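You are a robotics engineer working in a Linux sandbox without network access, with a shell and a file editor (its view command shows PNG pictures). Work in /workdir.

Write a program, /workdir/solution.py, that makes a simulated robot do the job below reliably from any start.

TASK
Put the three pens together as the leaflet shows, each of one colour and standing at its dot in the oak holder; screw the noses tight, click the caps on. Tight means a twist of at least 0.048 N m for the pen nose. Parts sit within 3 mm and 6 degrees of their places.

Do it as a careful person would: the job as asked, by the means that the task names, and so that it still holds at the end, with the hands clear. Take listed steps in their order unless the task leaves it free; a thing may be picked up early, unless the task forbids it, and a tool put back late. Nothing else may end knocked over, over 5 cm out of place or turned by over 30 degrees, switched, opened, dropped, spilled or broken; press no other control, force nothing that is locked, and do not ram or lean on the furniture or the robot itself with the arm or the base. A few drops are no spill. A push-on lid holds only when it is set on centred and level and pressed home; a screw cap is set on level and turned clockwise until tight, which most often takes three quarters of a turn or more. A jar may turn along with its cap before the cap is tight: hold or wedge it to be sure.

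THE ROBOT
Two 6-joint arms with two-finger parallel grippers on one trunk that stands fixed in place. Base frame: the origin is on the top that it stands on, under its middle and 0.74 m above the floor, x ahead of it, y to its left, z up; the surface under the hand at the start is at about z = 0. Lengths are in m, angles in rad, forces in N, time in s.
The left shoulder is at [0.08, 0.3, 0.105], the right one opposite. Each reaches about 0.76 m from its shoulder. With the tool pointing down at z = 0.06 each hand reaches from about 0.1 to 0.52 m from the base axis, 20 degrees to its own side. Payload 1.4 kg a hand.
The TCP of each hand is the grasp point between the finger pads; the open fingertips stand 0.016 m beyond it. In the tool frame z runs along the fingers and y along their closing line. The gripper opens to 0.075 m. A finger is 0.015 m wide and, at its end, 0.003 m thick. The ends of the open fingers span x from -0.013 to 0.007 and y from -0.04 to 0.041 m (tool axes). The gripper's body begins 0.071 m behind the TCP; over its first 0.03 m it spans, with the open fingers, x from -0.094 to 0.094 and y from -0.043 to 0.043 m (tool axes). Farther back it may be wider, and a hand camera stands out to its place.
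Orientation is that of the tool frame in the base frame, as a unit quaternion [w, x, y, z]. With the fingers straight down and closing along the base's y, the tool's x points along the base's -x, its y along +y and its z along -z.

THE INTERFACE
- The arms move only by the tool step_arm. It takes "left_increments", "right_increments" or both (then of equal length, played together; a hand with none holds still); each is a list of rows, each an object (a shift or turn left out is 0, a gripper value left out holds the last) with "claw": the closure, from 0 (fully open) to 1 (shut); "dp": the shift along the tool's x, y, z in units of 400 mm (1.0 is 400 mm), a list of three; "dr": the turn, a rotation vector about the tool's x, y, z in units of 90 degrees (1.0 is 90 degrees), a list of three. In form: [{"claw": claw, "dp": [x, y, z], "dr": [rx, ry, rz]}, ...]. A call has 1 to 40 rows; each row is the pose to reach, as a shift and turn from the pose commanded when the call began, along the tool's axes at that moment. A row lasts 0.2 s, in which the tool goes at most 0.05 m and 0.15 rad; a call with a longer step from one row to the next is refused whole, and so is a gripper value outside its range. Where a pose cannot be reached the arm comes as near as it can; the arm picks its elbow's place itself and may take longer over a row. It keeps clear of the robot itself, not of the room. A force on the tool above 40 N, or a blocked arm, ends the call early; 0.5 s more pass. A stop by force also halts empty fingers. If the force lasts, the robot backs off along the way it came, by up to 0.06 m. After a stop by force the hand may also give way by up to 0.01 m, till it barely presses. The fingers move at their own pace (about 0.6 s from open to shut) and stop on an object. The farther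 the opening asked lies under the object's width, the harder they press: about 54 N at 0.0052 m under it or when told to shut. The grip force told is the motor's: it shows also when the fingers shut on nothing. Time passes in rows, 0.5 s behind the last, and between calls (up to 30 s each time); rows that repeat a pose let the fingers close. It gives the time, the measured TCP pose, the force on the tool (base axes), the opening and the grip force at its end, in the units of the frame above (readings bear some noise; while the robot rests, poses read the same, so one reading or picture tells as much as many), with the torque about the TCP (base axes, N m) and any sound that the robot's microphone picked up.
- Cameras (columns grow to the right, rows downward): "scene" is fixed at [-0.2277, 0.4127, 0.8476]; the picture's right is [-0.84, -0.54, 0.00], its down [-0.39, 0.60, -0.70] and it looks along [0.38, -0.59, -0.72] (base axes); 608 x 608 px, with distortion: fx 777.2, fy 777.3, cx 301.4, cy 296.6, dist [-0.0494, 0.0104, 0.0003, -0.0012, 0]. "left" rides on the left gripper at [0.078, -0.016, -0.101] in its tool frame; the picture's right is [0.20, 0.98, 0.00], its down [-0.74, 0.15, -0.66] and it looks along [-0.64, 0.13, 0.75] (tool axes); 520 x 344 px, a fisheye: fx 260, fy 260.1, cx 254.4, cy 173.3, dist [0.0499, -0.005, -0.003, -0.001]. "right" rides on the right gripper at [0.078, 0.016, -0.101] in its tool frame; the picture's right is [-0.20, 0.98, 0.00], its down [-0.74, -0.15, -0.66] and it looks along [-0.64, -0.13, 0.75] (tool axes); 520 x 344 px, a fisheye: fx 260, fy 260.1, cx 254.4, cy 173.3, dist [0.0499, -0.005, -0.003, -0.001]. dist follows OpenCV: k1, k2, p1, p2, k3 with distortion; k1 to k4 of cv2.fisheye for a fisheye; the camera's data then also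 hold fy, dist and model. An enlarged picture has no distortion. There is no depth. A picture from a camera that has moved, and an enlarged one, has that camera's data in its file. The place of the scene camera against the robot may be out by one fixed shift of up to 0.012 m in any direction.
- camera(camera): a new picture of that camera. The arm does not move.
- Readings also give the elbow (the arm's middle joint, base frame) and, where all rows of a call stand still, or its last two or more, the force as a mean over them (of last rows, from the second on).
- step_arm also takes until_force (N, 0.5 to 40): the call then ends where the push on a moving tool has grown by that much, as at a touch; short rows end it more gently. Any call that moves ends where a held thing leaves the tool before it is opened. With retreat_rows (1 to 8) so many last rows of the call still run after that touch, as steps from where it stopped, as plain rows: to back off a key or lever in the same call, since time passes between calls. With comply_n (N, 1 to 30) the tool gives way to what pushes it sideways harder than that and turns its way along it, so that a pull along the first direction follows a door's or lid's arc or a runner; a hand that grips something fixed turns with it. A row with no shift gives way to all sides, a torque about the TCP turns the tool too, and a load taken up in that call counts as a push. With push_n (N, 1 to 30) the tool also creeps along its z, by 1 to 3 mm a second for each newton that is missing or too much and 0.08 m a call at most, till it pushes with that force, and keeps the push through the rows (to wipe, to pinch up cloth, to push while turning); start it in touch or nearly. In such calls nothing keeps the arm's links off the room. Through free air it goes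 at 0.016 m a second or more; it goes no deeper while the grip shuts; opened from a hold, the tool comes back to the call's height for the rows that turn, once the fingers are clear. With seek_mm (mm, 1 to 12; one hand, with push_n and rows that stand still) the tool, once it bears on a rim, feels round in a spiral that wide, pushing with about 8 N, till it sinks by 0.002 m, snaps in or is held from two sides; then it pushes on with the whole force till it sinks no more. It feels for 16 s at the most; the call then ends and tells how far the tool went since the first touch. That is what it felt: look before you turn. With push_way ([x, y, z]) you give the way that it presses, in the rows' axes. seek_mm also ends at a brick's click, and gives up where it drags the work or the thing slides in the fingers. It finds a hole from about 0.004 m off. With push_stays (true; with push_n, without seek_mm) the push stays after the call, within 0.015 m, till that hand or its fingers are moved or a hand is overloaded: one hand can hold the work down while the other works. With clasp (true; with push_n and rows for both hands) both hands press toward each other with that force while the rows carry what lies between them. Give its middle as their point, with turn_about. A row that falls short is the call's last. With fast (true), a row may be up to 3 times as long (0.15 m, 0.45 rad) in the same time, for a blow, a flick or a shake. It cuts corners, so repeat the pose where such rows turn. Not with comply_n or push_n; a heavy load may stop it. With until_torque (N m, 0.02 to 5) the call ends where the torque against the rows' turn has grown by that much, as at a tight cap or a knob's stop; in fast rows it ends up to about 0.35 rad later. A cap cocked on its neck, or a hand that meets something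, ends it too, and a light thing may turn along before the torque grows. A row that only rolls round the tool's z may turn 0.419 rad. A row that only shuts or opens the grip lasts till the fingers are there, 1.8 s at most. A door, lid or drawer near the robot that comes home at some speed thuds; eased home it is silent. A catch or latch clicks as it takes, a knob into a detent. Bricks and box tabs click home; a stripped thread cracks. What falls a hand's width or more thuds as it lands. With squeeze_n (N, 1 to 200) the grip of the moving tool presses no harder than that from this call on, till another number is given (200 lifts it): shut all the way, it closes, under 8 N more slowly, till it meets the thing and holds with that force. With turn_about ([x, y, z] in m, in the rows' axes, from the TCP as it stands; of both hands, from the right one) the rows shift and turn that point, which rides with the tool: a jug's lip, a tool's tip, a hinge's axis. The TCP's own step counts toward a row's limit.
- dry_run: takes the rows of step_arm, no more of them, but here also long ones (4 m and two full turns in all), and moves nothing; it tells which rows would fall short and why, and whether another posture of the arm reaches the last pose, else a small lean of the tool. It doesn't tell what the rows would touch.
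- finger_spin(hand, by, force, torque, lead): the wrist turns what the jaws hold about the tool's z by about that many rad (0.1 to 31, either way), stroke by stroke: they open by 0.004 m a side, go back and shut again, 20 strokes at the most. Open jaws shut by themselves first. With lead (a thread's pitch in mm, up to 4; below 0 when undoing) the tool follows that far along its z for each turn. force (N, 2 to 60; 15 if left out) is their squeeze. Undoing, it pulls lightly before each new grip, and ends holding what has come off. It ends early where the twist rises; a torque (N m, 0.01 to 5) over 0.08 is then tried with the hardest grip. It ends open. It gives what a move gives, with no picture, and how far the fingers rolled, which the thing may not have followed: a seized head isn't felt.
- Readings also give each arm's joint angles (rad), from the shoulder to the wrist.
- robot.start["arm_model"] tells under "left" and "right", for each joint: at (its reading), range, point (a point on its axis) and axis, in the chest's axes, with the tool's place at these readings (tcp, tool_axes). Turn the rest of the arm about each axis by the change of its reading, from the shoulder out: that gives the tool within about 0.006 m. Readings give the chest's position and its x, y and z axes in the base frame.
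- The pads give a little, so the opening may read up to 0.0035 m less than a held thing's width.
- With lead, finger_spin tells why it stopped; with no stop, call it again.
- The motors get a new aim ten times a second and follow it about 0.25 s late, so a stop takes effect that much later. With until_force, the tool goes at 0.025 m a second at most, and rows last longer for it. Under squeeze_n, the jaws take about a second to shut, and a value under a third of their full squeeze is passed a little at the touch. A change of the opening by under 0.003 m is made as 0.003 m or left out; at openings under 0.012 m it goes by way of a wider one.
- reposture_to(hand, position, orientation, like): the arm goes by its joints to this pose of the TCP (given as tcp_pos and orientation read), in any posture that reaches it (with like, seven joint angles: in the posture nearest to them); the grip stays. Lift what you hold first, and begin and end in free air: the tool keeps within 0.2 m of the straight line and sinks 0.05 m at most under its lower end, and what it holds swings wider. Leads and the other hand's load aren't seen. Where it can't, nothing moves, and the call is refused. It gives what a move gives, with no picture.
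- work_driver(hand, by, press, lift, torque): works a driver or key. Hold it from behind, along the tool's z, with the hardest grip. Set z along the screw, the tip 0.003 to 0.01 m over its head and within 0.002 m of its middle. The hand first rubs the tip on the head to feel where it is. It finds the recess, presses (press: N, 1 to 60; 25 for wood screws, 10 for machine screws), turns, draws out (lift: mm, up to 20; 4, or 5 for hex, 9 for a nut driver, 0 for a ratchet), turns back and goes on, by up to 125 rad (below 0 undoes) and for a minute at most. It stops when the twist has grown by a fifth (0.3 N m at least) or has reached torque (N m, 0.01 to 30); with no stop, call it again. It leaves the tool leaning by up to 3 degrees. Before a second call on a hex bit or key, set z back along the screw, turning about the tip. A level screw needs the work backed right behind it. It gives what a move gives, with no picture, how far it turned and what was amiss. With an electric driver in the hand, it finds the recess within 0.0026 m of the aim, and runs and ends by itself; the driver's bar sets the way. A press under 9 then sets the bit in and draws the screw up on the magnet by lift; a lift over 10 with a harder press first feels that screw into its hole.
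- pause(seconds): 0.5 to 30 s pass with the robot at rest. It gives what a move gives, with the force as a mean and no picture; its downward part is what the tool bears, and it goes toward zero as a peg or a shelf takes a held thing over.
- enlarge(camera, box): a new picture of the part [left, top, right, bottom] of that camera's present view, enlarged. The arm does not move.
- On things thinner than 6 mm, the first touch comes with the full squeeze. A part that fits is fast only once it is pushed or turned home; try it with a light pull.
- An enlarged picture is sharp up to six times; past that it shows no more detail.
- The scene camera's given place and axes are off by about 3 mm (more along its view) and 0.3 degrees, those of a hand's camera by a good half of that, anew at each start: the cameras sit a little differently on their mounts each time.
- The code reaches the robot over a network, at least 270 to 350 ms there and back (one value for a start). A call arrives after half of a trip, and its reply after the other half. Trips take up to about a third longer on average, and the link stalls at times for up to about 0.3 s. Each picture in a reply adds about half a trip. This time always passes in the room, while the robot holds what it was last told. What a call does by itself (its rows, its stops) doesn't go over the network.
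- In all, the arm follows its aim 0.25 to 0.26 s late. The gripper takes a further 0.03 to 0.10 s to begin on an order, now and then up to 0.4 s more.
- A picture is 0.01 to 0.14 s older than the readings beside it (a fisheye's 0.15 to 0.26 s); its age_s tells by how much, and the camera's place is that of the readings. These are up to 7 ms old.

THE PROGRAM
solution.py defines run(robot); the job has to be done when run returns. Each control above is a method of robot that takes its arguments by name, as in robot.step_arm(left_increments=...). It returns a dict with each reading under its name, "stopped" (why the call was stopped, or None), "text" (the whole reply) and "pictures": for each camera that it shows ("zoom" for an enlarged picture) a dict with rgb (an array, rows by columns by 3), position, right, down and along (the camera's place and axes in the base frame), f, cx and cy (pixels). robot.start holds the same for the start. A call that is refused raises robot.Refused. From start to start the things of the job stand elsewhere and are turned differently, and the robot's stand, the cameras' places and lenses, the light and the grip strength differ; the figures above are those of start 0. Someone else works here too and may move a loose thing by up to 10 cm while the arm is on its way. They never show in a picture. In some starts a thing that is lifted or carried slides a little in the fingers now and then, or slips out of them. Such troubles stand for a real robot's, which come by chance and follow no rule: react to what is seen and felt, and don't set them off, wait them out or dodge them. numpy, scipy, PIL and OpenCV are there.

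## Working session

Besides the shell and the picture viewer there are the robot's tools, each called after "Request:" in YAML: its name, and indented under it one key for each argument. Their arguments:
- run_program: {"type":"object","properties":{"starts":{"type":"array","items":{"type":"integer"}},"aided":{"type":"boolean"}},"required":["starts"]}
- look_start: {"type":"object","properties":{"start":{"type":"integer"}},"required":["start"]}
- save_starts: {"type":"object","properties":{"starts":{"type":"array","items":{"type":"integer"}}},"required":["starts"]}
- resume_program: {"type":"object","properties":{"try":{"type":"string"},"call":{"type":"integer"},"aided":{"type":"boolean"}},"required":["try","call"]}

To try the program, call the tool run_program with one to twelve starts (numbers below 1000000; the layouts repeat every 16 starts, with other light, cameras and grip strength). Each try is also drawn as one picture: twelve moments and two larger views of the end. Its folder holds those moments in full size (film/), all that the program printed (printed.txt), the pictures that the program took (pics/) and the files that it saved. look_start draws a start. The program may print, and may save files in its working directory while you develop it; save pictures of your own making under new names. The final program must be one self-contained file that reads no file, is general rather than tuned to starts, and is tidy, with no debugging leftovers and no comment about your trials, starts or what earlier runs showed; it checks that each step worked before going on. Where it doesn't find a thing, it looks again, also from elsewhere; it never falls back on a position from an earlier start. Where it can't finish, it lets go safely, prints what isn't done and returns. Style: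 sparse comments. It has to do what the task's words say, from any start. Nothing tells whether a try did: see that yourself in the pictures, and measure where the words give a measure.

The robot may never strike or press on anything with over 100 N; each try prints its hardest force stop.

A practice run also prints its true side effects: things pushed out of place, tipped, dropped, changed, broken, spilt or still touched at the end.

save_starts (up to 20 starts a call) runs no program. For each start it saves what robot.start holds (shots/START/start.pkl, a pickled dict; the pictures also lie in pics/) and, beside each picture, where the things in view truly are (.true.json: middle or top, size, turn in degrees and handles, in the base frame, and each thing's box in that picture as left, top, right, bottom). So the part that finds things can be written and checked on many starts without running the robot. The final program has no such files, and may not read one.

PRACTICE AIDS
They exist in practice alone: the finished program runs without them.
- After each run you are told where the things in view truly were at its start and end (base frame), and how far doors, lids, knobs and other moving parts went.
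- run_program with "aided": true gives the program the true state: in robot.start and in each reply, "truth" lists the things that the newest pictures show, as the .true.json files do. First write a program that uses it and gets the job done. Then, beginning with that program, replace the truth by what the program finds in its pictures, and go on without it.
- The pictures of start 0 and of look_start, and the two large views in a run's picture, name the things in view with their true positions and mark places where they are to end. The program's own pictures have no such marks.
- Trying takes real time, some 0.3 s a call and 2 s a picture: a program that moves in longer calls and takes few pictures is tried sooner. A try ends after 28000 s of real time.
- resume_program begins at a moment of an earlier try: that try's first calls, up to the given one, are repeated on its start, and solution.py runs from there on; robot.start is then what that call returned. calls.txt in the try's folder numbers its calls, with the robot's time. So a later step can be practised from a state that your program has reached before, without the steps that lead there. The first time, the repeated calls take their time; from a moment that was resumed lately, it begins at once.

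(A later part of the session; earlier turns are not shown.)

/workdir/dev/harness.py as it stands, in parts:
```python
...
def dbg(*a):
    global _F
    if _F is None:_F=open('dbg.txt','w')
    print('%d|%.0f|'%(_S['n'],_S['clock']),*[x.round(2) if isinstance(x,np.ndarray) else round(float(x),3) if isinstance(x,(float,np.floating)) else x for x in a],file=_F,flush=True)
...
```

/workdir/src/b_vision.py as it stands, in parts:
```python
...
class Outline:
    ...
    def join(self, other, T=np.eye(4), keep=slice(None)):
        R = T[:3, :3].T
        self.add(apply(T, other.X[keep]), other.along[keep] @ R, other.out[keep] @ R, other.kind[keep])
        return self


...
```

```bash
cd /workdir; for s in 2 3 4; do echo == $s; grep -v "look \|choice right\|travel\|sight\|hold\|felt\|settled\| T \|align\|lower\|stroke" runs/044_start$s/dbg.txt | cut -c1-130 | grep -v "^ \|CHECKPOINT" | tail -60; done
```

```text
== 2
3|5|   guess cap rack [ 0.18 -0.38] 0.804 578
9|17|   guess barrel rack [0.18 0.07] 0.869 436
12|20|   guess barrel rack [0.19 0.07] 0.853 417
12|20| arranged [-0.02  0.67 -0.05 -2.06  0.32 -0.19] [[ 194.15 -159.98    2.32]
30|52| shut green barrel 11.2 [-0.49 -0.26 -1.01]
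37|65| choice left 0.2 -87.686 [196.68 -24.77 145.  ] 0.008
67|110| CHECK green barrel [1.28 0.29] 1.052 0.976
81|138| shut red barrel 12.0 [ 0.28 -0.44 -0.99]
88|147| choice left 0.201 -87.686 [194.05  40.18 145.  ] 0.008
115|183| CHECK red barrel [0.97 0.26] 0.872 0.94
131|213| shut blue barrel 12.0 [ 0.22 -0.09  0.37]
138|222| choice left 0.2 -87.686 [191.42 105.13 145.  ] 0.008
194|282| CHECK blue barrel [1.32 0.19] 1.321 1.0
215|322| shut green refill 4.6 [-0.59 -0.49 -0.75]
222|333| choice left 0.2 -87.686 [196.68 -24.77 145.  ] 0.008
245|371| CHECK green refill [1.57 0.25] 0.799 1.0
264|408| shut red refill 4.6 [-0.1  -0.27 -0.48]
271|418| choice left 0.201 -87.686 [194.05  40.18 145.  ] 0.008
296|452| CHECK red refill [1.53 0.16] 1.265 0.812
311|479| shut blue refill 4.4 [-0.43  0.4   0.88]
318|487| choice left 0.2 -87.686 [191.42 105.13 145.  ] 0.008
340|520| CHECK blue refill [2.01 0.28] 1.211 1.0
352|542| shut green nose 11.1 [ 0.54 -0.05 -0.89]
359|552| choice left 0.212 -80.686 [172.39 -27.24 145.  ] 0.008
397|591| range [-27.68  92.33]
537|904| CHECK green nose [1.16 0.19] 0.004 0.817
556|924| shut red nose 10.9 [-0.11  0.21 -0.28]
563|935| choice left 0.212 -80.686 [169.75  37.7  145.  ] 0.008
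609|983| range [-42.68  77.33]
748|1296| CHECK red nose [0.61 0.21] 0.534 0.829
759|1316| shut blue nose 11.1 [ 0.53 -0.1   0.5 ]
777|1328| EXC Traceback (most recent call last):
<run_path>.Trouble: the left arm cannot reach that place

777|1328| real time 625.074 cpu 32.425
== 3
0|0|   guess cap rack [ 0.18 -0.42] 0.859 605
3|6|   guess cap rack [ 0.19 -0.4 ] 0.814 585
9|18|   guess barrel rack [0.18 0.09] 0.921 475
12|22|   guess barrel rack [0.18 0.09] 0.941 449
12|22| arranged [-0.07  0.79 -0.35  2.32  0.18 -2.7 ] [[ 180.46 -159.96   -0.05]
26|45| shut green barrel 11.2 [ 0.29 -0.44 -1.12]
33|58| choice left 0.2 -90.058 [188.58 -24.97 145.  ] 0.008
78|121| CHECK green barrel [0.91 0.17] 0.555 0.964
95|156| shut red barrel 11.9 [-0.48 -1.02 -2.49]
102|165| choice left 0.2 -90.058 [188.64  40.03 145.  ] 0.008
123|195| CHECK red barrel [0.59 0.19] 0.504 0.929
145|238| shut blue barrel 11.9 [-0.6   0.48  0.17]
152|247| choice left 0.2 -90.058 [188.7  105.03 145.  ] 0.008
177|278| CHECK blue barrel [0.46 0.11] 0.572 0.988
197|316| shut green refill 4.3 [0.67 0.7  1.05]
204|327| choice left 0.2 -90.058 [188.58 -24.97 145.  ] 0.008
231|368| CHECK green refill [2.56 0.22] 0.138 1.0
250|406| shut red refill 4.3 [ 0.77  0.65 -0.25]
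257|417| choice left 0.2 -90.058 [188.64  40.03 145.  ] 0.008
282|452| CHECK red refill [1.96 0.35] 1.017 0.938
295|475| shut blue refill 4.3 [ 0.38 -0.23 -0.96]
302|484| choice left 0.2 -90.058 [188.7  105.03 145.  ] 0.008
342|524| CHECK blue refill [1.91 0.36] 0.475 1.0
354|546| shut green nose 10.9 [ 0.1  -0.63 -0.26]
361|557| choice left 0.212 -83.057 [164.21 -26.44 145.  ] 0.008
419|625| range [-30.05  29.95]
630|1045| CHECK green nose [1.6  0.04] 0.576 0.793
650|1066| shut red nose 10.9 [-0.31 -0.04  0.07]
657|1076| choice left 0.212 -83.057 [164.26  38.56 145.  ] 0.008
706|1137| range [-60.06  59.95]
847|1456| CHECK red nose [1.33 0.03] 0.686 0.878
860|1480| shut blue nose 10.9 [0.48 0.35 0.52]
867|1492| choice left 0.2 -90.058 [188.7  105.03 145.  ] 0.008
921|1558| range [-45.05  74.95]
1064|1883| CHECK blue nose [ 0.84 -0.02] 0.957 0.829
1076|1906| shut green cap 14.5 [ 0.74 -0.01 -0.13]
1083|1917| choice left 0.212 -83.057 [164.21 -26.44 145.  ] 0.008
1105|1947|   <step_arm> ['heard: snap']
1110|1953| CHECK green cap [2.18 0.25] 0.098 0.74
1125|1976| shut red cap 14.5 [ 0.55  0.   -0.86]
1132|1986| choice left 0.212 -83.057 [164.26  38.56 145.  ] 0.008
1148|2009|   <step_arm> ['heard: snap']
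1153|2015| CHECK red cap [2.62 0.1 ] 0.775 0.851
1166|2038| shut blue cap 14.5 [ 0.45 -0.59  0.6 ]
1184|2050| EXC Traceback (most recent call last):
<run_path>.Trouble: the left arm cannot reach that place

1184|2050| real time 974.21 cpu 43.751
== 4
0|0|   guess cap rack [ 0.18 -0.39] 0.891 646
3|6|   guess cap rack [ 0.18 -0.38] 0.78 563
9|18|   guess barrel rack [0.18 0.07] 0.873 439
12|22|   guess barrel rack [0.19 0.07] 0.82 401
12|22| arranged [-0.04  0.74 -0.19 -1.4   0.3   0.54] [[ 193.69 -160.71    0.09]
27|47| shut green barrel 11.1 [ 0.86 -0.11  0.94]
34|61| choice left 0.2 -89.912 [201.47 -25.69 145.  ] 0.008
77|106| CHECK green barrel [0.26 0.49] 0.543 0.952
96|144| shut red barrel 12.0 [ 0.35  1.13 -0.91]
103|153| choice left 0.201 -89.912 [201.36  39.31 145.  ] 0.008
134|191| CHECK red barrel [-0.34  0.73] 0.934 0.917
150|221| shut blue barrel 12.0 [-0.21  0.68  0.87]
157|230| choice left 0.2 -89.912 [201.26 104.31 145.  ] 0.008
199|273| CHECK blue barrel [-0.53  0.64] 0.792 0.988
218|308| shut green refill 4.4 [ 0.53  0.09 -0.94]
225|320| choice left 0.2 -89.912 [201.47 -25.69 145.  ] 0.008
248|358| CHECK green refill [1.49 0.21] 0.271 0.844
263|387| shut red refill 4.4 [-0.85 -0.37 -1.15]
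270|397| choice left 0.201 -89.912 [201.36  39.31 145.  ] 0.008
313|445| CHECK red refill [0.23 0.57] 0.279 1.0
326|467| shut blue refill 4.4 [ 0.4   0.93 -0.04]
333|475| choice left 0.2 -89.912 [201.26 104.31 145.  ] 0.008
376|522| CHECK blue refill [-0.46  0.63] 0.538 1.0
389|546| shut green nose 11.1 [-0.55 -0.21 -1.04]
396|556| choice left 0.212 -82.912 [177.1  -27.22 145.  ] 0.008
547|764| range [-29.91  15.1 ]
837|1307| CHECK green nose [1.3  0.27] 0.334 0.878
857|1328| shut red nose 10.9 [0.37 0.25 0.01]
864|1338| choice left 0.212 -82.912 [176.99  37.78 145.  ] 0.008
897|1371| range [-44.91  75.1 ]
1097|1812| CHECK red nose [1.19 0.3 ] 0.078 0.927
1109|1833| shut blue nose 10.9 [ 0.14 -0.43 -0.79]
1116|1845| choice left 0.2 -89.912 [201.26 104.31 145.  ] 0.008
1151|1882| range [-44.91  75.1 ]
1306|2233| CHECK blue nose [0.68 0.36] 0.294 0.829
1319|2258| shut green cap 14.5 [-0.57 -0.51 -0.09]
1326|2268| choice left 0.212 -82.912 [177.1  -27.22 145.  ] 0.008
1340|2293|   <step_arm> ['heard: snap']
1345|2299| CHECK green cap [1.86 0.45] 0.184 0.733
1359|2319| shut red cap 14.5 [-0.11 -0.12 -0.12]
1366|2329| choice left 0.212 -82.912 [176.99  37.78 145.  ] 0.008
1384|2356|   <step_arm> ['heard: snap']
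1389|2362| CHECK red cap [1.84 0.42] 0.147 0.881
1400|2380| shut blue cap 14.5 [-0.29  0.84 -0.56]
1407|2391| choice left 0.2 -89.912 [201.26 104.31 145.  ] 0.008
1419|2412|   <step_arm> ['heard: snap']
1424|2418| CHECK blue cap [1.2 0.4] 0.418 0.708
1428|2430| real time 1198.438 cpu 52.956
```

```bash
cd /workdir; python3 - <<'E'
import pickle,glob
for s,a,b in ((3,1168,1184),(2,765,777)):
    L=pickle.load(open('runs/044_start%d/log.pkl'%s,'rb'))
    for n,name,k,r in L:
        if a<=n<=b and name=='dry_run': print(n,list(k)[0][:1],len(list(k.values())[0]),r['text'][:260].replace('\n',' / '))
    print([ (r['right_joint angles'],r['left_joint angles'],r['right_tcp_pos']) for n,name,k,r in L if 'right_tcp_pos' in r][-1])
E
grep "^\(39[6-9]\|4[0-9][0-9]\|5[0-4][0-9]\)|" runs/044_start4/dbg.txt | grep "align\|lower\| T \|<" | cut -c1-170
```

```text
1169 r 5 every row is in reach
1170 r 37 every row is in reach
1173 l 3 left hand would fall short: row 1, 2, 3 (row 1: the arm would meet the other arm; short by 0.003 m and 0.035 rad; another posture of the arm reaches the last pose)
1174 l 3 left hand would fall short: row 1, 2, 3 (row 1: the arm would meet the other arm; short by 0.003 m and 0.035 rad; another posture of the arm reaches the last pose)
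1175 l 3 left hand would fall short: row 1, 2, 3 (row 1: the arm would meet the other arm; short by 0.003 m and 0.035 rad; another posture of the arm reaches the last pose)
1176 l 3 left hand would fall short: row 1, 2, 3 (row 1: the arm would meet the other arm; short by 0.003 m and 0.035 rad; another posture of the arm reaches the last pose)
1177 l 3 left hand would fall short: row 1, 2, 3 (row 1: the arm would meet the other arm; short by 0.003 m and 0.035 rad; another posture of the arm reaches the last pose)
1178 l 3 left hand would fall short: row 1, 2, 3 (row 1: the arm would meet the other arm; short by 0.003 m and 0.035 rad; another posture of the arm reaches the last pose)
1179 l 3 left hand would fall short: row 1, 2, 3 (row 1: the arm would meet the other arm; short by 0.003 m and 0.035 rad; another posture of the arm reaches the last pose)
1180 l 3 left hand would fall short: row 1, 2, 3 (row 1: the arm would meet the other arm; short by 0.003 m and 0.035 rad; another posture of the arm reaches the last pose)
1181 l 3 left hand would fall short: row 1, 2, 3 (row 1: the arm would meet the other arm; short by 0.003 m and 0.035 rad; another posture of the arm reaches the last pose)
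1182 l 3 left hand would fall short: row 1, 2, 3 (row 1: the arm would meet the other arm; short by 0.003 m and 0.035 rad; another posture of the arm reaches the last pose)
1183 l 3 left hand would fall short: row 1, 2, 3 (row 1: the arm would meet the other arm; short by 0.003 m and 0.035 rad; another posture of the arm reaches the last pose)
1184 l 3 left hand would fall short: row 1, 2, 3 (row 1: the arm would meet the other arm; short by 0.003 m and 0.035 rad; another posture of the arm reaches the last pose)
([0.974, -0.093, 0.0, 1.74, 1.365, 1.738, 1.016], [1.079, -0.405, 0.0, 2.171, 0.716, 1.321, -0.3], [0.195, -0.0855, 0.1638])
766 l 3 left hand would fall short: row 2, 3 (row 2: the arm would meet the other arm; short by 0.044 m and 0.175 rad; another posture of the arm reaches the last pose)
767 l 3 left hand would fall short: row 2, 3 (row 2: the arm would meet the other arm; short by 0.062 m and 0.244 rad; another posture of the arm reaches the last pose)
768 l 3 left hand would fall short: row 2, 3 (row 2: the arm would meet the other arm; short by 0.061 m and 0.244 rad; another posture of the arm reaches the last pose)
769 l 3 left hand would fall short: row 2, 3 (row 2: the arm would meet the other arm; short by 0.084 m and 0.332 rad; another posture of the arm reaches the last pose)
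770 l 3 left hand would fall short: row 2, 3 (row 2: the arm would meet the other arm; short by 0.044 m and 0.175 rad; another posture of the arm reaches the last pose)
771 l 3 left hand would fall short: row 2, 3 (row 2: the arm would meet the other arm; short by 0.062 m and 0.244 rad; another posture of the arm reaches the last pose)
772 l 3 left hand would fall short: row 2, 3 (row 2: the arm would meet the other arm; short by 0.061 m and 0.244 rad; another posture of the arm reaches the last pose)
773 l 3 left hand would fall short: row 2, 3 (row 2: the arm would meet the other arm; short by 0.084 m and 0.332 rad; another posture of the arm reaches the last pose)
774 l 3 left hand would fall short: row 2, 3 (row 2: the arm would meet the other arm; short by 0.044 m and 0.175 rad; another posture of the arm reaches the last pose)
775 l 3 left hand would fall short: row 2, 3 (row 2: the arm would meet the other arm; short by 0.062 m and 0.244 rad; another posture of the arm reaches the last pose)
776 l 3 left hand would fall short: row 2, 3 (row 2: the arm would meet the other arm; short by 0.061 m and 0.244 rad; another posture of the arm reaches the last pose)
777 l 3 left hand would fall short: row 2, 3 (row 2: the arm would meet the other arm; short by 0.084 m and 0.332 rad; another posture of the arm reaches the last pose)
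([0.915, 0.056, 0.0, 1.665, 1.457, 1.604, 0.361], [1.073, -0.419, 0.0, 2.18, 0.738, 1.314, -0.325], [0.1962, -0.107, 0.1524])
406|567| align green nose 0 [-1.69 -1.18  0.83] tilt [-0.38 -0.08]
406|567|       T barrel 193 -225 z6 y157 t0 | refill 194 -225 z10 y-163 t0 | nose 192 -226 z119 y31 t1
411|572| align green nose 1 [-0.31 -0.16  0.26] tilt [-0.13  0.06]
411|572|       T barrel 193 -225 z6 y157 t0 | refill 194 -225 z10 y-163 t0 | nose 193 -225 z118 y31 t1
412|578| lower 0.096 [-0.35 -0.42 -0.41] F [1.2 1.4 2.6]
420|586| align green nose 0 [-1.4  -1.23  0.16] tilt [-0.16  0.17]
420|586|       T barrel 193 -225 z6 y157 t0 | refill 193 -225 z10 y-163 t1 | nose 192 -226 z84 y30 t1
428|596| align green nose 1 [-0.17 -0.2  -0.23] tilt [ 0.13 -0.25]
428|596|       T barrel 193 -225 z6 y157 t0 | refill 194 -225 z10 y-163 t0 | nose 193 -225 z84 y30 t0
429|601| lower 0.073 [-1.56 -0.78  7.98] F [ 2.9  1.5 15. ]
430|603| lower 0.073 [-0.78 -0.41  7.86] F [ 1.1  2.5 12.8]
438|610| align green nose 0 [-0.3   0.33  0.01] tilt [ 0.09 -0.09]
438|610|       T barrel 193 -225 z6 y147 t0 | refill 194 -225 z10 y-173 t0 | nose 193 -225 z84 y30 t0
439|615| lower 0.073 [-1.85 -1.03  8.09] F [ 2.8  1.8 13.5]
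440|617| lower 0.073 [-3.14 -0.2   8.01] F [ 1.7  2.  12.7]
450|629| align green nose 0 [-0.12 -0.12 -0.54] tilt [0.32 0.13]
450|629|       T barrel 193 -225 z6 y144 t0 | refill 193 -225 z10 y-177 t0 | nose 193 -225 z83 y31 t0
451|634| lower 0.073 [-1.03  0.34  8.29] F [2.7 1.3 9.3]
452|636| lower 0.073 [-1.09  1.78  7.93] F [ 0.7  1.2 13.5]
463|650| align green nose 0 [ 0.39 -0.06  1.11] tilt [-0.19 -0.18]
463|650|       T barrel 193 -225 z6 y137 t0 | refill 193 -225 z10 y173 t0 | nose 193 -225 z85 y30 t1
464|655| lower 0.073 [-1.22 -0.29  8.31] F [ 2.9  1.2 13.2]
465|657| lower 0.073 [-1.65 -0.17  8.17] F [ 2.4  1.4 13.7]
472|662| align green nose 0 [-0.63 -0.08  0.37] tilt [ 0.07 -0.12]
472|662|       T barrel 193 -225 z6 y135 t0 | refill 193 -225 z10 y171 t0 | nose 192 -225 z84 y30 t0
477|667| align green nose 1 [ 0.12 -0.04  0.33] tilt [ 0.06 -0.02]
477|667|       T barrel 193 -225 z6 y135 t0 | refill 193 -225 z10 y171 t0 | nose 193 -225 z84 y31 t0
478|672| lower 0.073 [-1.49 -0.88  8.46] F [ 3.   1.8 13.1]
479|674| lower 0.073 [-1.83 -0.26  8.18] F [ 1.6  1.  13.3]
485|677| align green nose 0 [ 0.12  0.27 -0.12] tilt [ 0.07 -0.29]
485|677|       T barrel 193 -225 z6 y132 t0 | refill 193 -225 z10 y165 t0 | nose 193 -225 z84 y30 t0
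486|682| lower 0.073 [-0.78 -0.69  8.27] F [ 2.7  0.7 13. ]
487|684| lower 0.073 [-0.76 -0.62  8.29] F [ 2.1  2.2 13.1]
500|702| align green nose 0 [-0.78  0.06  0.35] tilt [ 0.06 -0.  ]
500|702|       T barrel 193 -225 z6 y122 t0 | refill 194 -225 z10 y155 t0 | nose 192 -225 z84 y30 t0
510|717| align green nose 1 [-0.62  0.14  0.74] tilt [-0.14 -0.34]
510|717|       T barrel 193 -225 z6 y122 t0 | refill 194 -225 z10 y155 t0 | nose 192 -225 z85 y30 t1
516|723| align green nose 2 [-0.38 -0.46 -0.47] tilt [ 0.17 -0.06]
516|723|       T barrel 193 -225 z6 y122 t0 | refill 194 -226 z10 y155 t0 | nose 193 -226 z84 y30 t0
523|732| align green nose 3 [-0.36 -0.89 -0.02] tilt [ 0.05 -0.06]
523|732|       T barrel 193 -225 z6 y122 t0 | refill 194 -225 z10 y155 t0 | nose 193 -226 z84 y30 t0
532|744| align green nose 4 [ 0.17 -0.3   0.02] tilt [-0.04 -0.09]
532|744|       T barrel 193 -225 z6 y122 t0 | refill 194 -225 z10 y155 t0 | nose 193 -226 z84 y30 t0
533|749| lower 0.073 [-0.66 -0.34  8.24] F [ 2.7  0.  13.1]
534|751| lower 0.073 [-1.31  2.09  8.18] F [ 2.7  0.2 14.2]
541|757| align green nose 0 [ 0.09 -0.13 -0.26] tilt [ 0.1  -0.11]
541|757|       T barrel 193 -225 z6 y114 t0 | refill 193 -225 z10 y147 t0 | nose 193 -225 z84 y31 t0
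542|762| lower 0.073 [-0.22 -0.46  1.65] F [0.9 1.1 4.4]
543|764| lower 0.073 [-0.31  0.3   1.66] F [2.8 2.6 6.3]
```

```bash
cd /workdir; cat > dev/st.py <<'E'
import sys,glob,re,numpy as np
# statistics of presses on the stub
rows=[]
for f in sorted(sum((glob.glob('/workdir/runs/%s*/dbg.txt'%p) for p in sys.argv[1:]),[])):
    last=None;seq={};L=open(f).read().split('\n');first=False
    for l in L:
        m=re.search(r'align (\w+) nose \d+ \[(.*?)\]',l)
        if m: last=(m[1],np.array(m[2].split(),float));first=True
        m=re.search(r'lower 0.073 \[(.*?)\]',l)
        if m and last:
            z=float(m[1].split()[2])
            if first: seq.setdefault(last[0],[]).append([*last[1][:2],z<5,z<5])
            else: seq[last[0]][-1][3]=z<5
            first=False
    for c,s in seq.items():
        print(f.split('/')[-2],c,' '.join('(%.1f,%.1f)%s'%(x,y,'+' if a else '~' if b else '-') for x,y,a,b in s));rows+=s
rows=np.array(rows);ok=rows[:,3]>0
print(len(rows),ok.mean(),'ok mean',rows[ok,:2].mean(0),'fail mean',rows[~ok,:2].mean(0))
E
python3 dev/st.py 040 044; grep -h "stroke\|range" runs/044_start[34]/dbg.txt | cut -c1-120 | awk 'NR%1==0' | grep -v "wedge" | head -90
```

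```text
040_start0 green (-0.3,-0.2)+
040_start0 red (0.5,-0.2)~
040_start0 blue (-0.4,-0.0)- (-0.1,-0.1)+
044_start2 green (-0.4,0.1)+
044_start2 red (0.2,0.1)~
044_start3 green (-0.1,-0.1)+
044_start3 red (-0.5,0.0)~
044_start3 blue (-0.4,0.3)~
044_start4 green (-0.2,-0.2)- (-0.3,0.3)- (-0.1,-0.1)- (0.4,-0.1)- (0.1,-0.0)- (0.1,0.3)- (0.2,-0.3)- (0.1,-0.1)+
044_start4 red (-0.2,0.2)+
044_start4 blue (0.1,-0.4)+
19 0.5789473684210527 ok mean [-0.11727273 -0.02181818] fail mean [-0.0275  -0.01875]
12|22| arranged [-0.07  0.79 -0.35  2.32  0.18 -2.7 ] [[ 180.46 -159.96   -0.05]
419|625| range [-30.05  29.95]
428|646| stroke 0.167 press 17.9 twist 0.09 gain 0.09 depth 0.018 0
434|659| stroke 0.333 press 22.3 twist 0.1 gain 0.1 depth 0.02 0
440|672| stroke 0.5 press 19.5 twist 0.07 gain 0.07 depth 0.02 0
446|686| stroke 0.667 press 20.5 twist 0.05 gain 0.05 depth 0.022 0
459|709| stroke 0.833 press 21.812 twist 0.079 gain 0.0 depth 0.023 0
474|734| stroke 1.0 press 22.188 twist 0.088 gain 0.004 depth 0.023 0
488|758| stroke 1.167 press 23.413 twist 0.089 gain 0.004 depth 0.023 0
496|774| stroke 1.333 press 21.8 twist 0.05 gain -0.035 depth 0.022 0
503|789| stroke 1.5 press 21.8 twist 0.09 gain 0.005 depth 0.022 0
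509|802| stroke 1.667 press 22.3 twist 0.07 gain -0.015 depth 0.022 0
515|816| stroke 1.833 press 21.4 twist 0.06 gain -0.025 depth 0.022 0
521|829| stroke 2.0 press 22.6 twist 0.08 gain -0.005 depth 0.022 0
527|842| stroke 2.167 press 22.5 twist 0.1 gain 0.015 depth 0.022 0
533|856| stroke 2.333 press 22.3 twist 0.07 gain -0.015 depth 0.022 0
539|869| stroke 2.5 press 21.8 twist 0.09 gain 0.005 depth 0.021 0
545|882| stroke 2.667 press 21.5 twist 0.13 gain 0.045 depth 0.022 0
551|896| stroke 2.833 press 21.0 twist 0.12 gain 0.035 depth 0.022 0
557|909| stroke 3.0 press 21.9 twist 0.12 gain 0.035 depth 0.022 0
564|924| stroke 3.167 press 20.6 twist 0.08 gain -0.005 depth 0.023 0
570|937| stroke 3.333 press 22.1 twist 0.16 gain 0.075 depth 0.023 0
576|951| stroke 3.5 press 23.4 twist 0.16 gain 0.075 depth 0.023 0
582|964| stroke 3.667 press 22.1 twist 0.13 gain 0.045 depth 0.023 0
595|988| stroke 3.833 press 23.675 twist 0.129 gain 0.044 depth 0.022 0.019
611|1016| stroke 4.0 press 22.712 twist 0.185 gain 0.1 depth 0.021 0.02
625|1040| stroke 4.167 press 21.888 twist 0.155 gain 0.07 depth 0.021 0.021
706|1137| range [-60.06  59.95]
714|1161| stroke 0.333 press 16.6 twist 0.05 gain 0.05 depth 0.018 0
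720|1178| stroke 0.667 press 23.1 twist 0.1 gain 0.1 depth 0.021 0
733|1205| stroke 1.0 press 19.825 twist 0.082 gain 0.0 depth 0.021 0
747|1232| stroke 1.333 press 20.062 twist 0.09 gain 0.004 depth 0.022 0
761|1259| stroke 1.667 press 20.788 twist 0.084 gain -0.002 depth 0.023 0
768|1277| stroke 2.0 press 20.1 twist 0.11 gain 0.025 depth 0.024 0
774|1294| stroke 2.333 press 22.2 twist 0.07 gain -0.015 depth 0.025 0
781|1313| stroke 2.667 press 22.2 twist 0.07 gain -0.015 depth 0.025 0
787|1330| stroke 3.0 press 21.8 twist 0.12 gain 0.035 depth 0.025 0
793|1347| stroke 3.333 press 22.1 twist 0.2 gain 0.115 depth 0.025 0
801|1368| stroke 3.667 press 20.2 twist 0.12 gain 0.035 depth 0.025 0
814|1395| stroke 4.0 press 24.625 twist 0.145 gain 0.06 depth 0.027 0.019
828|1423| stroke 4.333 press 22.55 twist 0.131 gain 0.046 depth 0.025 0.021
842|1451| stroke 4.667 press 23.287 twist 0.158 gain 0.072 depth 0.024 0.023
921|1558| range [-45.05  74.95]
930|1584| stroke 0.333 press 15.7 twist 0.07 gain 0.07 depth 0.018 0
937|1603| stroke 0.667 press 16.6 twist 0.08 gain 0.08 depth 0.022 0
950|1630| stroke 1.0 press 18.7 twist 0.089 gain 0.0 depth 0.026 0
964|1658| stroke 1.333 press 20.75 twist 0.087 gain -0.001 depth 0.028 0
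978|1685| stroke 1.667 press 21.325 twist 0.077 gain -0.007 depth 0.029 0
986|1705| stroke 2.0 press 22.5 twist 0.09 gain 0.005 depth 0.03 0
993|1724| stroke 2.333 press 22.7 twist 0.11 gain 0.025 depth 0.029 0
999|1741| stroke 2.667 press 21.9 twist 0.07 gain -0.015 depth 0.029 0
1005|1758| stroke 3.0 press 22.6 twist 0.15 gain 0.065 depth 0.029 0
1011|1775| stroke 3.333 press 19.9 twist 0.11 gain 0.025 depth 0.028 0
1017|1792| stroke 3.667 press 22.8 twist 0.12 gain 0.035 depth 0.03 0
1030|1820| stroke 4.0 press 23.063 twist 0.145 gain 0.06 depth 0.03 0.019
1045|1850| stroke 4.333 press 22.762 twist 0.129 gain 0.044 depth 0.029 0.021
1059|1878| stroke 4.667 press 21.95 twist 0.151 gain 0.067 depth 0.028 0.023
12|22| arranged [-0.04  0.74 -0.19 -1.4   0.3   0.54] [[ 193.69 -160.71    0.09]
547|764| range [-29.91  15.1 ]
555|781| stroke 0.125 press 17.4 twist 0.06 gain 0.06 depth 0.018 0
561|794| stroke 0.25 press 21.0 twist 0.07 gain 0.07 depth 0.021 0
567|806| stroke 0.375 press 22.5 twist 0.07 gain 0.07 depth 0.021 0
573|819| stroke 0.5 press 19.2 twist 0.05 gain 0.05 depth 0.021 0
579|831| stroke 0.625 press 22.0 twist 0.02 gain 0.02 depth 0.023 0
592|854| stroke 0.75 press 22.775 twist 0.061 gain 0.0 depth 0.023 0
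606|875| stroke 0.875 press 22.062 twist 0.06 gain -0.001 depth 0.022 0
620|897| stroke 1.0 press 21.525 twist 0.056 gain -0.003 depth 0.022 0
627|910| stroke 1.125 press 22.6 twist 0.06 gain 0.001 depth 0.023 0
633|923| stroke 1.25 press 20.6 twist 0.05 gain -0.009 depth 0.022 0
639|935| stroke 1.375 press 21.3 twist 0.05 gain -0.009 depth 0.023 0
645|947| stroke 1.5 press 22.9 twist 0.03 gain -0.029 depth 0.024 0
651|960| stroke 1.625 press 22.2 twist 0.08 gain 0.021 depth 0.023 0
657|974| stroke 1.75 press 22.8 twist 0.09 gain 0.031 depth 0.023 0
663|986| stroke 1.875 press 21.5 twist 0.07 gain 0.011 depth 0.022 0
669|1000| stroke 2.0 press 22.6 twist 0.05 gain -0.009 depth 0.023 0
675|1012| stroke 2.125 press 21.4 twist 0.09 gain 0.031 depth 0.022 0
681|1025| stroke 2.25 press 22.1 twist 0.06 gain 0.001 depth 0.023 0
687|1037| stroke 2.375 press 22.3 twist 0.04 gain -0.019 depth 0.023 0
693|1051| stroke 2.5 press 23.2 twist 0.06 gain 0.001 depth 0.022 0
699|1063| stroke 2.625 press 21.6 twist 0.09 gain 0.031 depth 0.022 0
705|1076| stroke 2.75 press 21.8 twist 0.04 gain -0.019 depth 0.022 0
711|1089| stroke 2.875 press 22.1 twist 0.06 gain 0.001 depth 0.022 0
717|1102| stroke 3.0 press 21.6 twist 0.1 gain 0.041 depth 0.022 0
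723|1114| stroke 3.125 press 21.9 twist 0.11 gain 0.051 depth 0.022 0
729|1127| stroke 3.25 press 22.3 twist 0.07 gain 0.011 depth 0.022 0
735|1139| stroke 3.375 press 22.4 twist 0.07 gain 0.011 depth 0.022 0
741|1151| stroke 3.5 press 21.9 twist 0.09 gain 0.031 depth 0.022 0
747|1164| stroke 3.625 press 22.0 twist 0.12 gain 0.061 depth 0.022 0
760|1186| stroke 3.75 press 23.475 twist 0.114 gain 0.055 depth 0.022 0.019
775|1210| stroke 3.875 press 22.688 twist 0.134 gain 0.075 depth 0.021 0.019
```

```bash
cd /workdir; python3 - <<'E'
import pickle
L=pickle.load(open('runs/044_start4/log.pkl','rb'))
t=[r['truth'] for n,name,k,r in L if r.get('truth')]
for x in t[-1]:
    if 'nose' in x['name'] or 'cap' in x['name']: print(x)
print(set(l.split(':')[0] for n,name,k,r in L for l in r['text'].split('\n')))
E
cat runs/044_start4/printed.txt; tail -3 runs/044_start4/calls.txt; ls runs/044_start4 | grep -v ov_
```

```text
{'name': 'pen nose', 'centre': [0.193, -0.095, 0.09], 'size': [0.014, 0.014, 0.036], 'yaw': -18.0, 'tilt': 0, 'foot_top_z': [0.072, 0.108]}
{'name': 'pen cap', 'centre': [0.194, -0.095, 0.105], 'size': [0.016, 0.017, 0.059], 'yaw': -89.0, 'tilt': 0, 'foot_top_z': [0.075, 0.134]}
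{'name': 'pen nose', 'centre': [0.193, -0.16, 0.09], 'size': [0.014, 0.014, 0.036], 'yaw': -23.0, 'tilt': 0, 'foot_top_z': [0.072, 0.108]}
{'name': 'pen cap', 'centre': [0.194, -0.16, 0.105], 'size': [0.016, 0.017, 0.059], 'yaw': -88.0, 'tilt': 0, 'foot_top_z': [0.075, 0.134]}
{'name': 'pen nose', 'centre': [0.194, -0.225, 0.09], 'size': [0.014, 0.014, 0.036], 'yaw': -98.0, 'tilt': 0, 'foot_top_z': [0.072, 0.108]}
{'name': 'pen cap', 'centre': [0.194, -0.225, 0.105], 'size': [0.016, 0.017, 0.059], 'yaw': -90.0, 'tilt': 0, 'foot_top_z': [0.075, 0.134]}
{"left joints allow a turn about the tool's z of", '3.85 times; it has an f, cx and cy of its own', 'chest position', '4.79 times; it has an f, cx and cy of its own', '6.46 times; it has an f, cx and cy of its own', '6.59 times; it has an f, cx and cy of its own', '6.56 times; it has an f, cx and cy of its own', '6.64 times; it has an f, cx and cy of its own', 'every row is in reach', 'clock', '4.06 times; it has an f, cx and cy of its own', 'right hand would fall short', 'heard', 'right_mean force', 'left_ft_torque', '6.35 times; it has an f, cx and cy of its own', 'left_joint angles', '3.65 times; it has an f, cx and cy of its own', '3.68 times; it has an f, cx and cy of its own', 'left_tcp_pos', 'right_orientation', 'right_joint angles', '5.07 times; it has an f, cx and cy of its own', 'taken', 'right_ft_torque', 'right_finger_gap', '5.34 times; it has an f, cx and cy of its own', '7.46 times; it has an f, cx and cy of its own', '4.43 times; it has an f, cx and cy of its own', '3.95 times; it has an f, cx and cy of its own', 'right_elbow', 'right_tcp_pos', '6.60 times; it has an f, cx and cy of its own', '5.41 times; it has an f, cx and cy of its own', 'right_finger_force', 'left_elbow', '4.02 times; it has an f, cx and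 cy of its own', '6.57 times; it has an f, cx and cy of its own', '5.09 times; it has an f, cx and cy of its own', 'left_finger_force', '4.56 times; it has an f, cx and cy of its own', '4.09 times; it has an f, cx and cy of its own', '4.96 times; it has an f, cx and cy of its own', 'left_orientation', '6.47 times; it has an f, cx and cy of its own', 'left_wrist_force', '5.06 times; it has an f, cx and cy of its own', '4.73 times; it has an f, cx and cy of its own', 'chest axes', '5.08 times; it has an f, cx and cy of its own', '4.20 times; it has an f, cx and cy of its own', '5.12 times; it has an f, cx and cy of its own', 'left_mean force', '4.29 times; it has an f, cx and cy of its own', '5.01 times; it has an f, cx and cy of its own', '5.46 times; it has an f, cx and cy of its own', '3.72 times; it has an f, cx and cy of its own', 'right_wrist_force', "right joints allow a turn about the tool's z of", '4.92 times; it has an f, cx and cy of its own', 'left_finger_gap'}
ALL DONE
1426 2424.3 s step_arm
1427 2424.8 s dry_run
1428 2430.5 s step_arm
calls.txt
ck_00.pkl
ck_01.pkl
ck_02.pkl
ck_03.pkl
ck_04.pkl
ck_05.pkl
ck_06.pkl
ck_07.pkl
ck_08.pkl
ck_09.pkl
ck_10.pkl
ck_11.pkl
ck_on_blue.pkl
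ck_on_green.pkl
ck_on_red.pkl
dbg.txt
film
film.png
kept
log.pkl
pics
printed.txt
solution.py
```

View /workdir/runs/044_start4/film.png

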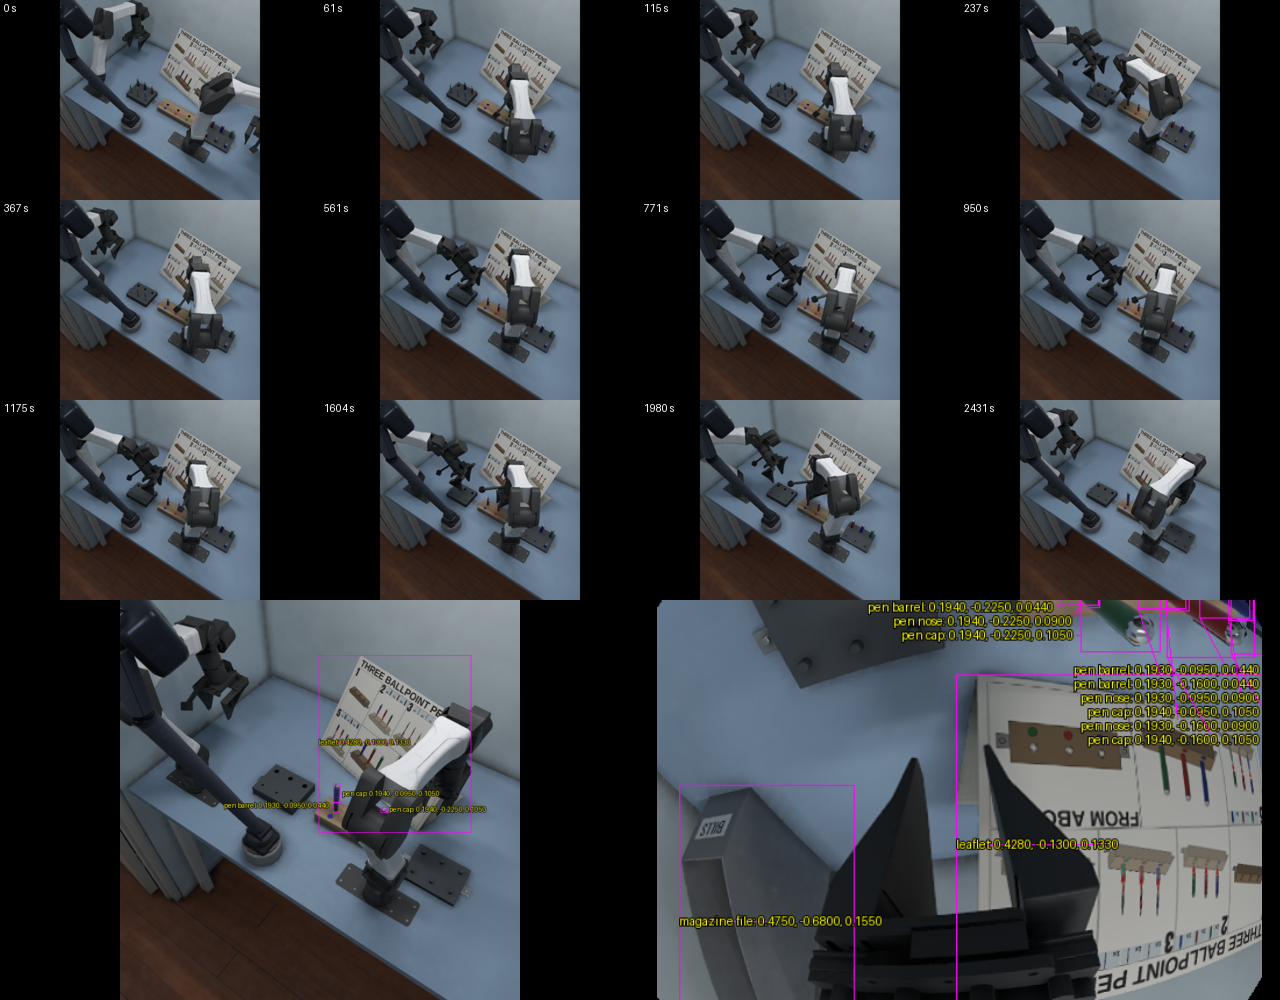

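```bash
cd /workdir; cat > dev/rel.py <<'E'
import sys,glob,re,numpy as np
for f in sorted(sum((glob.glob('/workdir/runs/%s*/dbg.txt'%p) for p in sys.argv[1:]),[])):
    L=open(f).read().split('\n');print(f.split('/')[-2]);cur=None
    for i,l in enumerate(L):
        if 'range' in l: print(' ',l)
        m=re.search(r'stroke (\S+) press (\S+) twist (\S+) gain (\S+) depth (\S+) (\S+)',l)
        if m and ' T ' in L[i+1] and float(m[6])>0:
            b=re.search(r'barrel.*?y(-?\d+) t(\d+)',L[i+1]);n=re.search(r'nose.*?z(\d+) y(-?\d+) t(\d+)',L[i+1])
            felt=[x for x in L[i-3:i] if 'felt' in x][-1]
            print('   ',m[1],'gain',m[4],'wedge',m[6],*( ('rel',(int(n[2])-int(b[1]))%360,'b',b[1],'tilt',b[2]) if b and n else ()),re.findall(r'\[.*?\]',felt)[1])
E
python3 dev/rel.py 040 044
```

```text
040_start0
  423|607| range [-28.12  91.89]
    4.0 gain 0.093 wedge 0.019 rel 229 b 129 tilt 5 [0.12 0.14 0.17 0.19 0.17 0.15 0.22 0.2 ]
    4.333 gain 0.055 wedge 0.021 rel 229 b 11 tilt 5 [0.08 0.11 0.13 0.08 0.18 0.14 0.1  0.24]
    4.667 gain 0.069 wedge 0.023 rel 229 b -101 tilt 5 [0.15 0.09 0.15 0.19 0.11 0.19 0.21 0.08]
  636|997| range [-43.12  76.89]
    4.0 gain 0.052 wedge 0.019 rel 66 b -124 tilt 4 [0.1  0.16 0.13 0.13 0.21 0.1  0.1  0.13]
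    4.333 gain 0.06 wedge 0.021 rel 66 b 128 tilt 4 [0.14 0.09 0.17 0.16 0.06 0.15 0.19 0.16]
    4.667 gain 0.067 wedge 0.023 rel 66 b 11 tilt 5 [0.07 0.2  0.11 0.14 0.18 0.17 0.13 0.18]
  853|1407| range [-43.12  76.89]
    4.0 gain 0.047 wedge 0.019 rel 111 b 109 tilt 4 [0.1  0.11 0.11 0.11 0.15 0.1  0.11 0.18]
    4.333 gain 0.073 wedge 0.021 rel 111 b -3 tilt 3 [0.18 0.1  0.12 0.17 0.18 0.12 0.17 0.14]
    4.667 gain 0.083 wedge 0.023 rel 111 b -120 tilt 4 [0.09 0.17 0.13 0.17 0.21 0.18 0.16 0.15]
044_start2
  12|20| arranged [-0.02  0.67 -0.05 -2.06  0.32 -0.19] [[ 194.15 -159.98    2.32]
  397|591| range [-27.68  92.33]
    4.0 gain 0.092 wedge 0.019 rel 231 b 141 tilt 4 [0.15 0.15 0.1  0.22 0.22 0.19 0.2  0.17]
    4.333 gain 0.047 wedge 0.021 rel 231 b 35 tilt 4 [0.13 0.13 0.11 0.16 0.13 0.11 0.16 0.11]
    4.667 gain 0.083 wedge 0.023 rel 232 b -86 tilt 5 [0.14 0.16 0.09 0.21 0.19 0.18 0.18 0.18]
  609|983| range [-42.68  77.33]
    4.0 gain 0.091 wedge 0.019 rel 66 b -110 tilt 4 [0.17 0.2  0.2  0.18 0.18 0.18 0.14 0.11]
    4.333 gain 0.041 wedge 0.021 rel 65 b 141 tilt 4 [0.13 0.11 0.08 0.15 0.11 0.12 0.16 0.1 ]
    4.667 gain 0.069 wedge 0.023 rel 65 b 40 tilt 4 [0.13 0.13 0.19 0.2  0.17 0.12 0.15 0.09]
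044_start3
  12|22| arranged [-0.07  0.79 -0.35  2.32  0.18 -2.7 ] [[ 180.46 -159.96   -0.05]
  419|625| range [-30.05  29.95]
    3.833 gain 0.044 wedge 0.019 rel 231 b -148 tilt 4 [0.06 0.11 0.15 0.12 0.16 0.15 0.12 0.16]
    4.0 gain 0.1 wedge 0.02 rel 231 b 169 tilt 4 [0.18 0.21 0.2  0.21 0.19 0.24 0.15 0.1 ]
    4.167 gain 0.07 wedge 0.021 rel 231 b 123 tilt 4 [0.18 0.2  0.2  0.19 0.16 0.14 0.11 0.06]
  706|1137| range [-60.06  59.95]
    4.0 gain 0.06 wedge 0.019 rel 54 b -126 tilt 5 [0.11 0.12 0.16 0.15 0.18 0.14 0.14 0.16]
    4.333 gain 0.046 wedge 0.021 rel 55 b 136 tilt 4 [0.12 0.16 0.11 0.13 0.15 0.09 0.16 0.13]
    4.667 gain 0.072 wedge 0.023 rel 54 b 38 tilt 4 [0.14 0.16 0.21 0.15 0.16 0.17 0.2  0.07]
  921|1558| range [-45.05  74.95]
    4.0 gain 0.06 wedge 0.019 rel 124 b -118 tilt 5 [0.08 0.13 0.12 0.19 0.2  0.16 0.14 0.14]
    4.333 gain 0.044 wedge 0.021 rel 124 b 129 tilt 4 [0.13 0.13 0.12 0.16 0.14 0.07 0.17 0.11]
    4.667 gain 0.067 wedge 0.023 rel 124 b 33 tilt 4 [0.06 0.19 0.2  0.15 0.16 0.2  0.2  0.05]
044_start4
  12|22| arranged [-0.04  0.74 -0.19 -1.4   0.3   0.54] [[ 193.69 -160.71    0.09]
  547|764| range [-29.91  15.1 ]
    3.75 gain 0.055 wedge 0.019 rel 277 b -167 tilt 4 [0.12 0.09 0.13 0.09 0.13 0.07 0.14 0.14]
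    3.875 gain 0.075 wedge 0.019 rel 277 b 157 tilt 4 [0.16 0.14 0.16 0.13 0.16 0.13 0.09 0.1 ]
    4.0 gain 0.045 wedge 0.02 rel 277 b 115 tilt 4 [0.14 0.17 0.16 0.09 0.09 0.09 0.06 0.03]
    4.125 gain 0.028 wedge 0.021 rel 278 b 69 tilt 4 [0.09 0.1  0.11 0.14 0.09 0.07 0.07 0.03]
    4.25 gain 0.042 wedge 0.022 rel 277 b 26 tilt 5 [0.07 0.13 0.14 0.11 0.09 0.1  0.08 0.09]
    4.375 gain 0.095 wedge 0.022 rel 277 b -15 tilt 5 [0.13 0.18 0.18 0.16 0.16 0.16 0.14 0.12]
  897|1371| range [-44.91  75.1 ]
    4.0 gain 0.094 wedge 0.019 rel 76 b -129 tilt 4 [0.2  0.18 0.14 0.18 0.16 0.1  0.15 0.11]
    4.333 gain 0.037 wedge 0.021 rel 76 b 118 tilt 4 [0.08 0.07 0.07 0.11 0.11 0.13 0.09 0.11]
    4.667 gain 0.035 wedge 0.023 rel 76 b -1 tilt 4 [0.11 0.1  0.05 0.18 0.12 0.03 0.11 0.05]
    5.0 gain 0.047 wedge 0.025 rel 76 b -120 tilt 4 [0.07 0.11 0.09 0.1  0.15 0.14 0.08 0.11]
    5.333 gain 0.031 wedge 0.027 rel 76 b 129 tilt 4 [0.13 0.08 0.06 0.14 0.05 0.07 0.13 0.06]
    5.667 gain 0.033 wedge 0.028 rel 76 b 9 tilt 5 [0.   0.14 0.1  0.15 0.15 0.06 0.03 0.1 ]
    6.0 gain 0.059 wedge 0.028 rel 76 b -98 tilt 4 [0.2  0.05 0.09 0.14 0.13 0.12 0.14 0.07]
  1151|1882| range [-44.91  75.1 ]
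    4.0 gain 0.056 wedge 0.019 rel 94 b -130 tilt 3 [0.11 0.11 0.06 0.17 0.11 0.12 0.15 0.1 ]
    4.333 gain 0.03 wedge 0.021 rel 95 b 112 tilt 4 [0.11 0.06 0.15 0.05 0.06 0.12 0.08 0.09]
    4.667 gain 0.033 wedge 0.023 rel 95 b -7 tilt 4 [0.15 0.06 0.09 0.07 0.07 0.07 0.18 0.06]
    5.0 gain 0.062 wedge 0.025 rel 94 b -117 tilt 4 [0.11 0.11 0.14 0.1  0.16 0.16 0.08 0.12]
```

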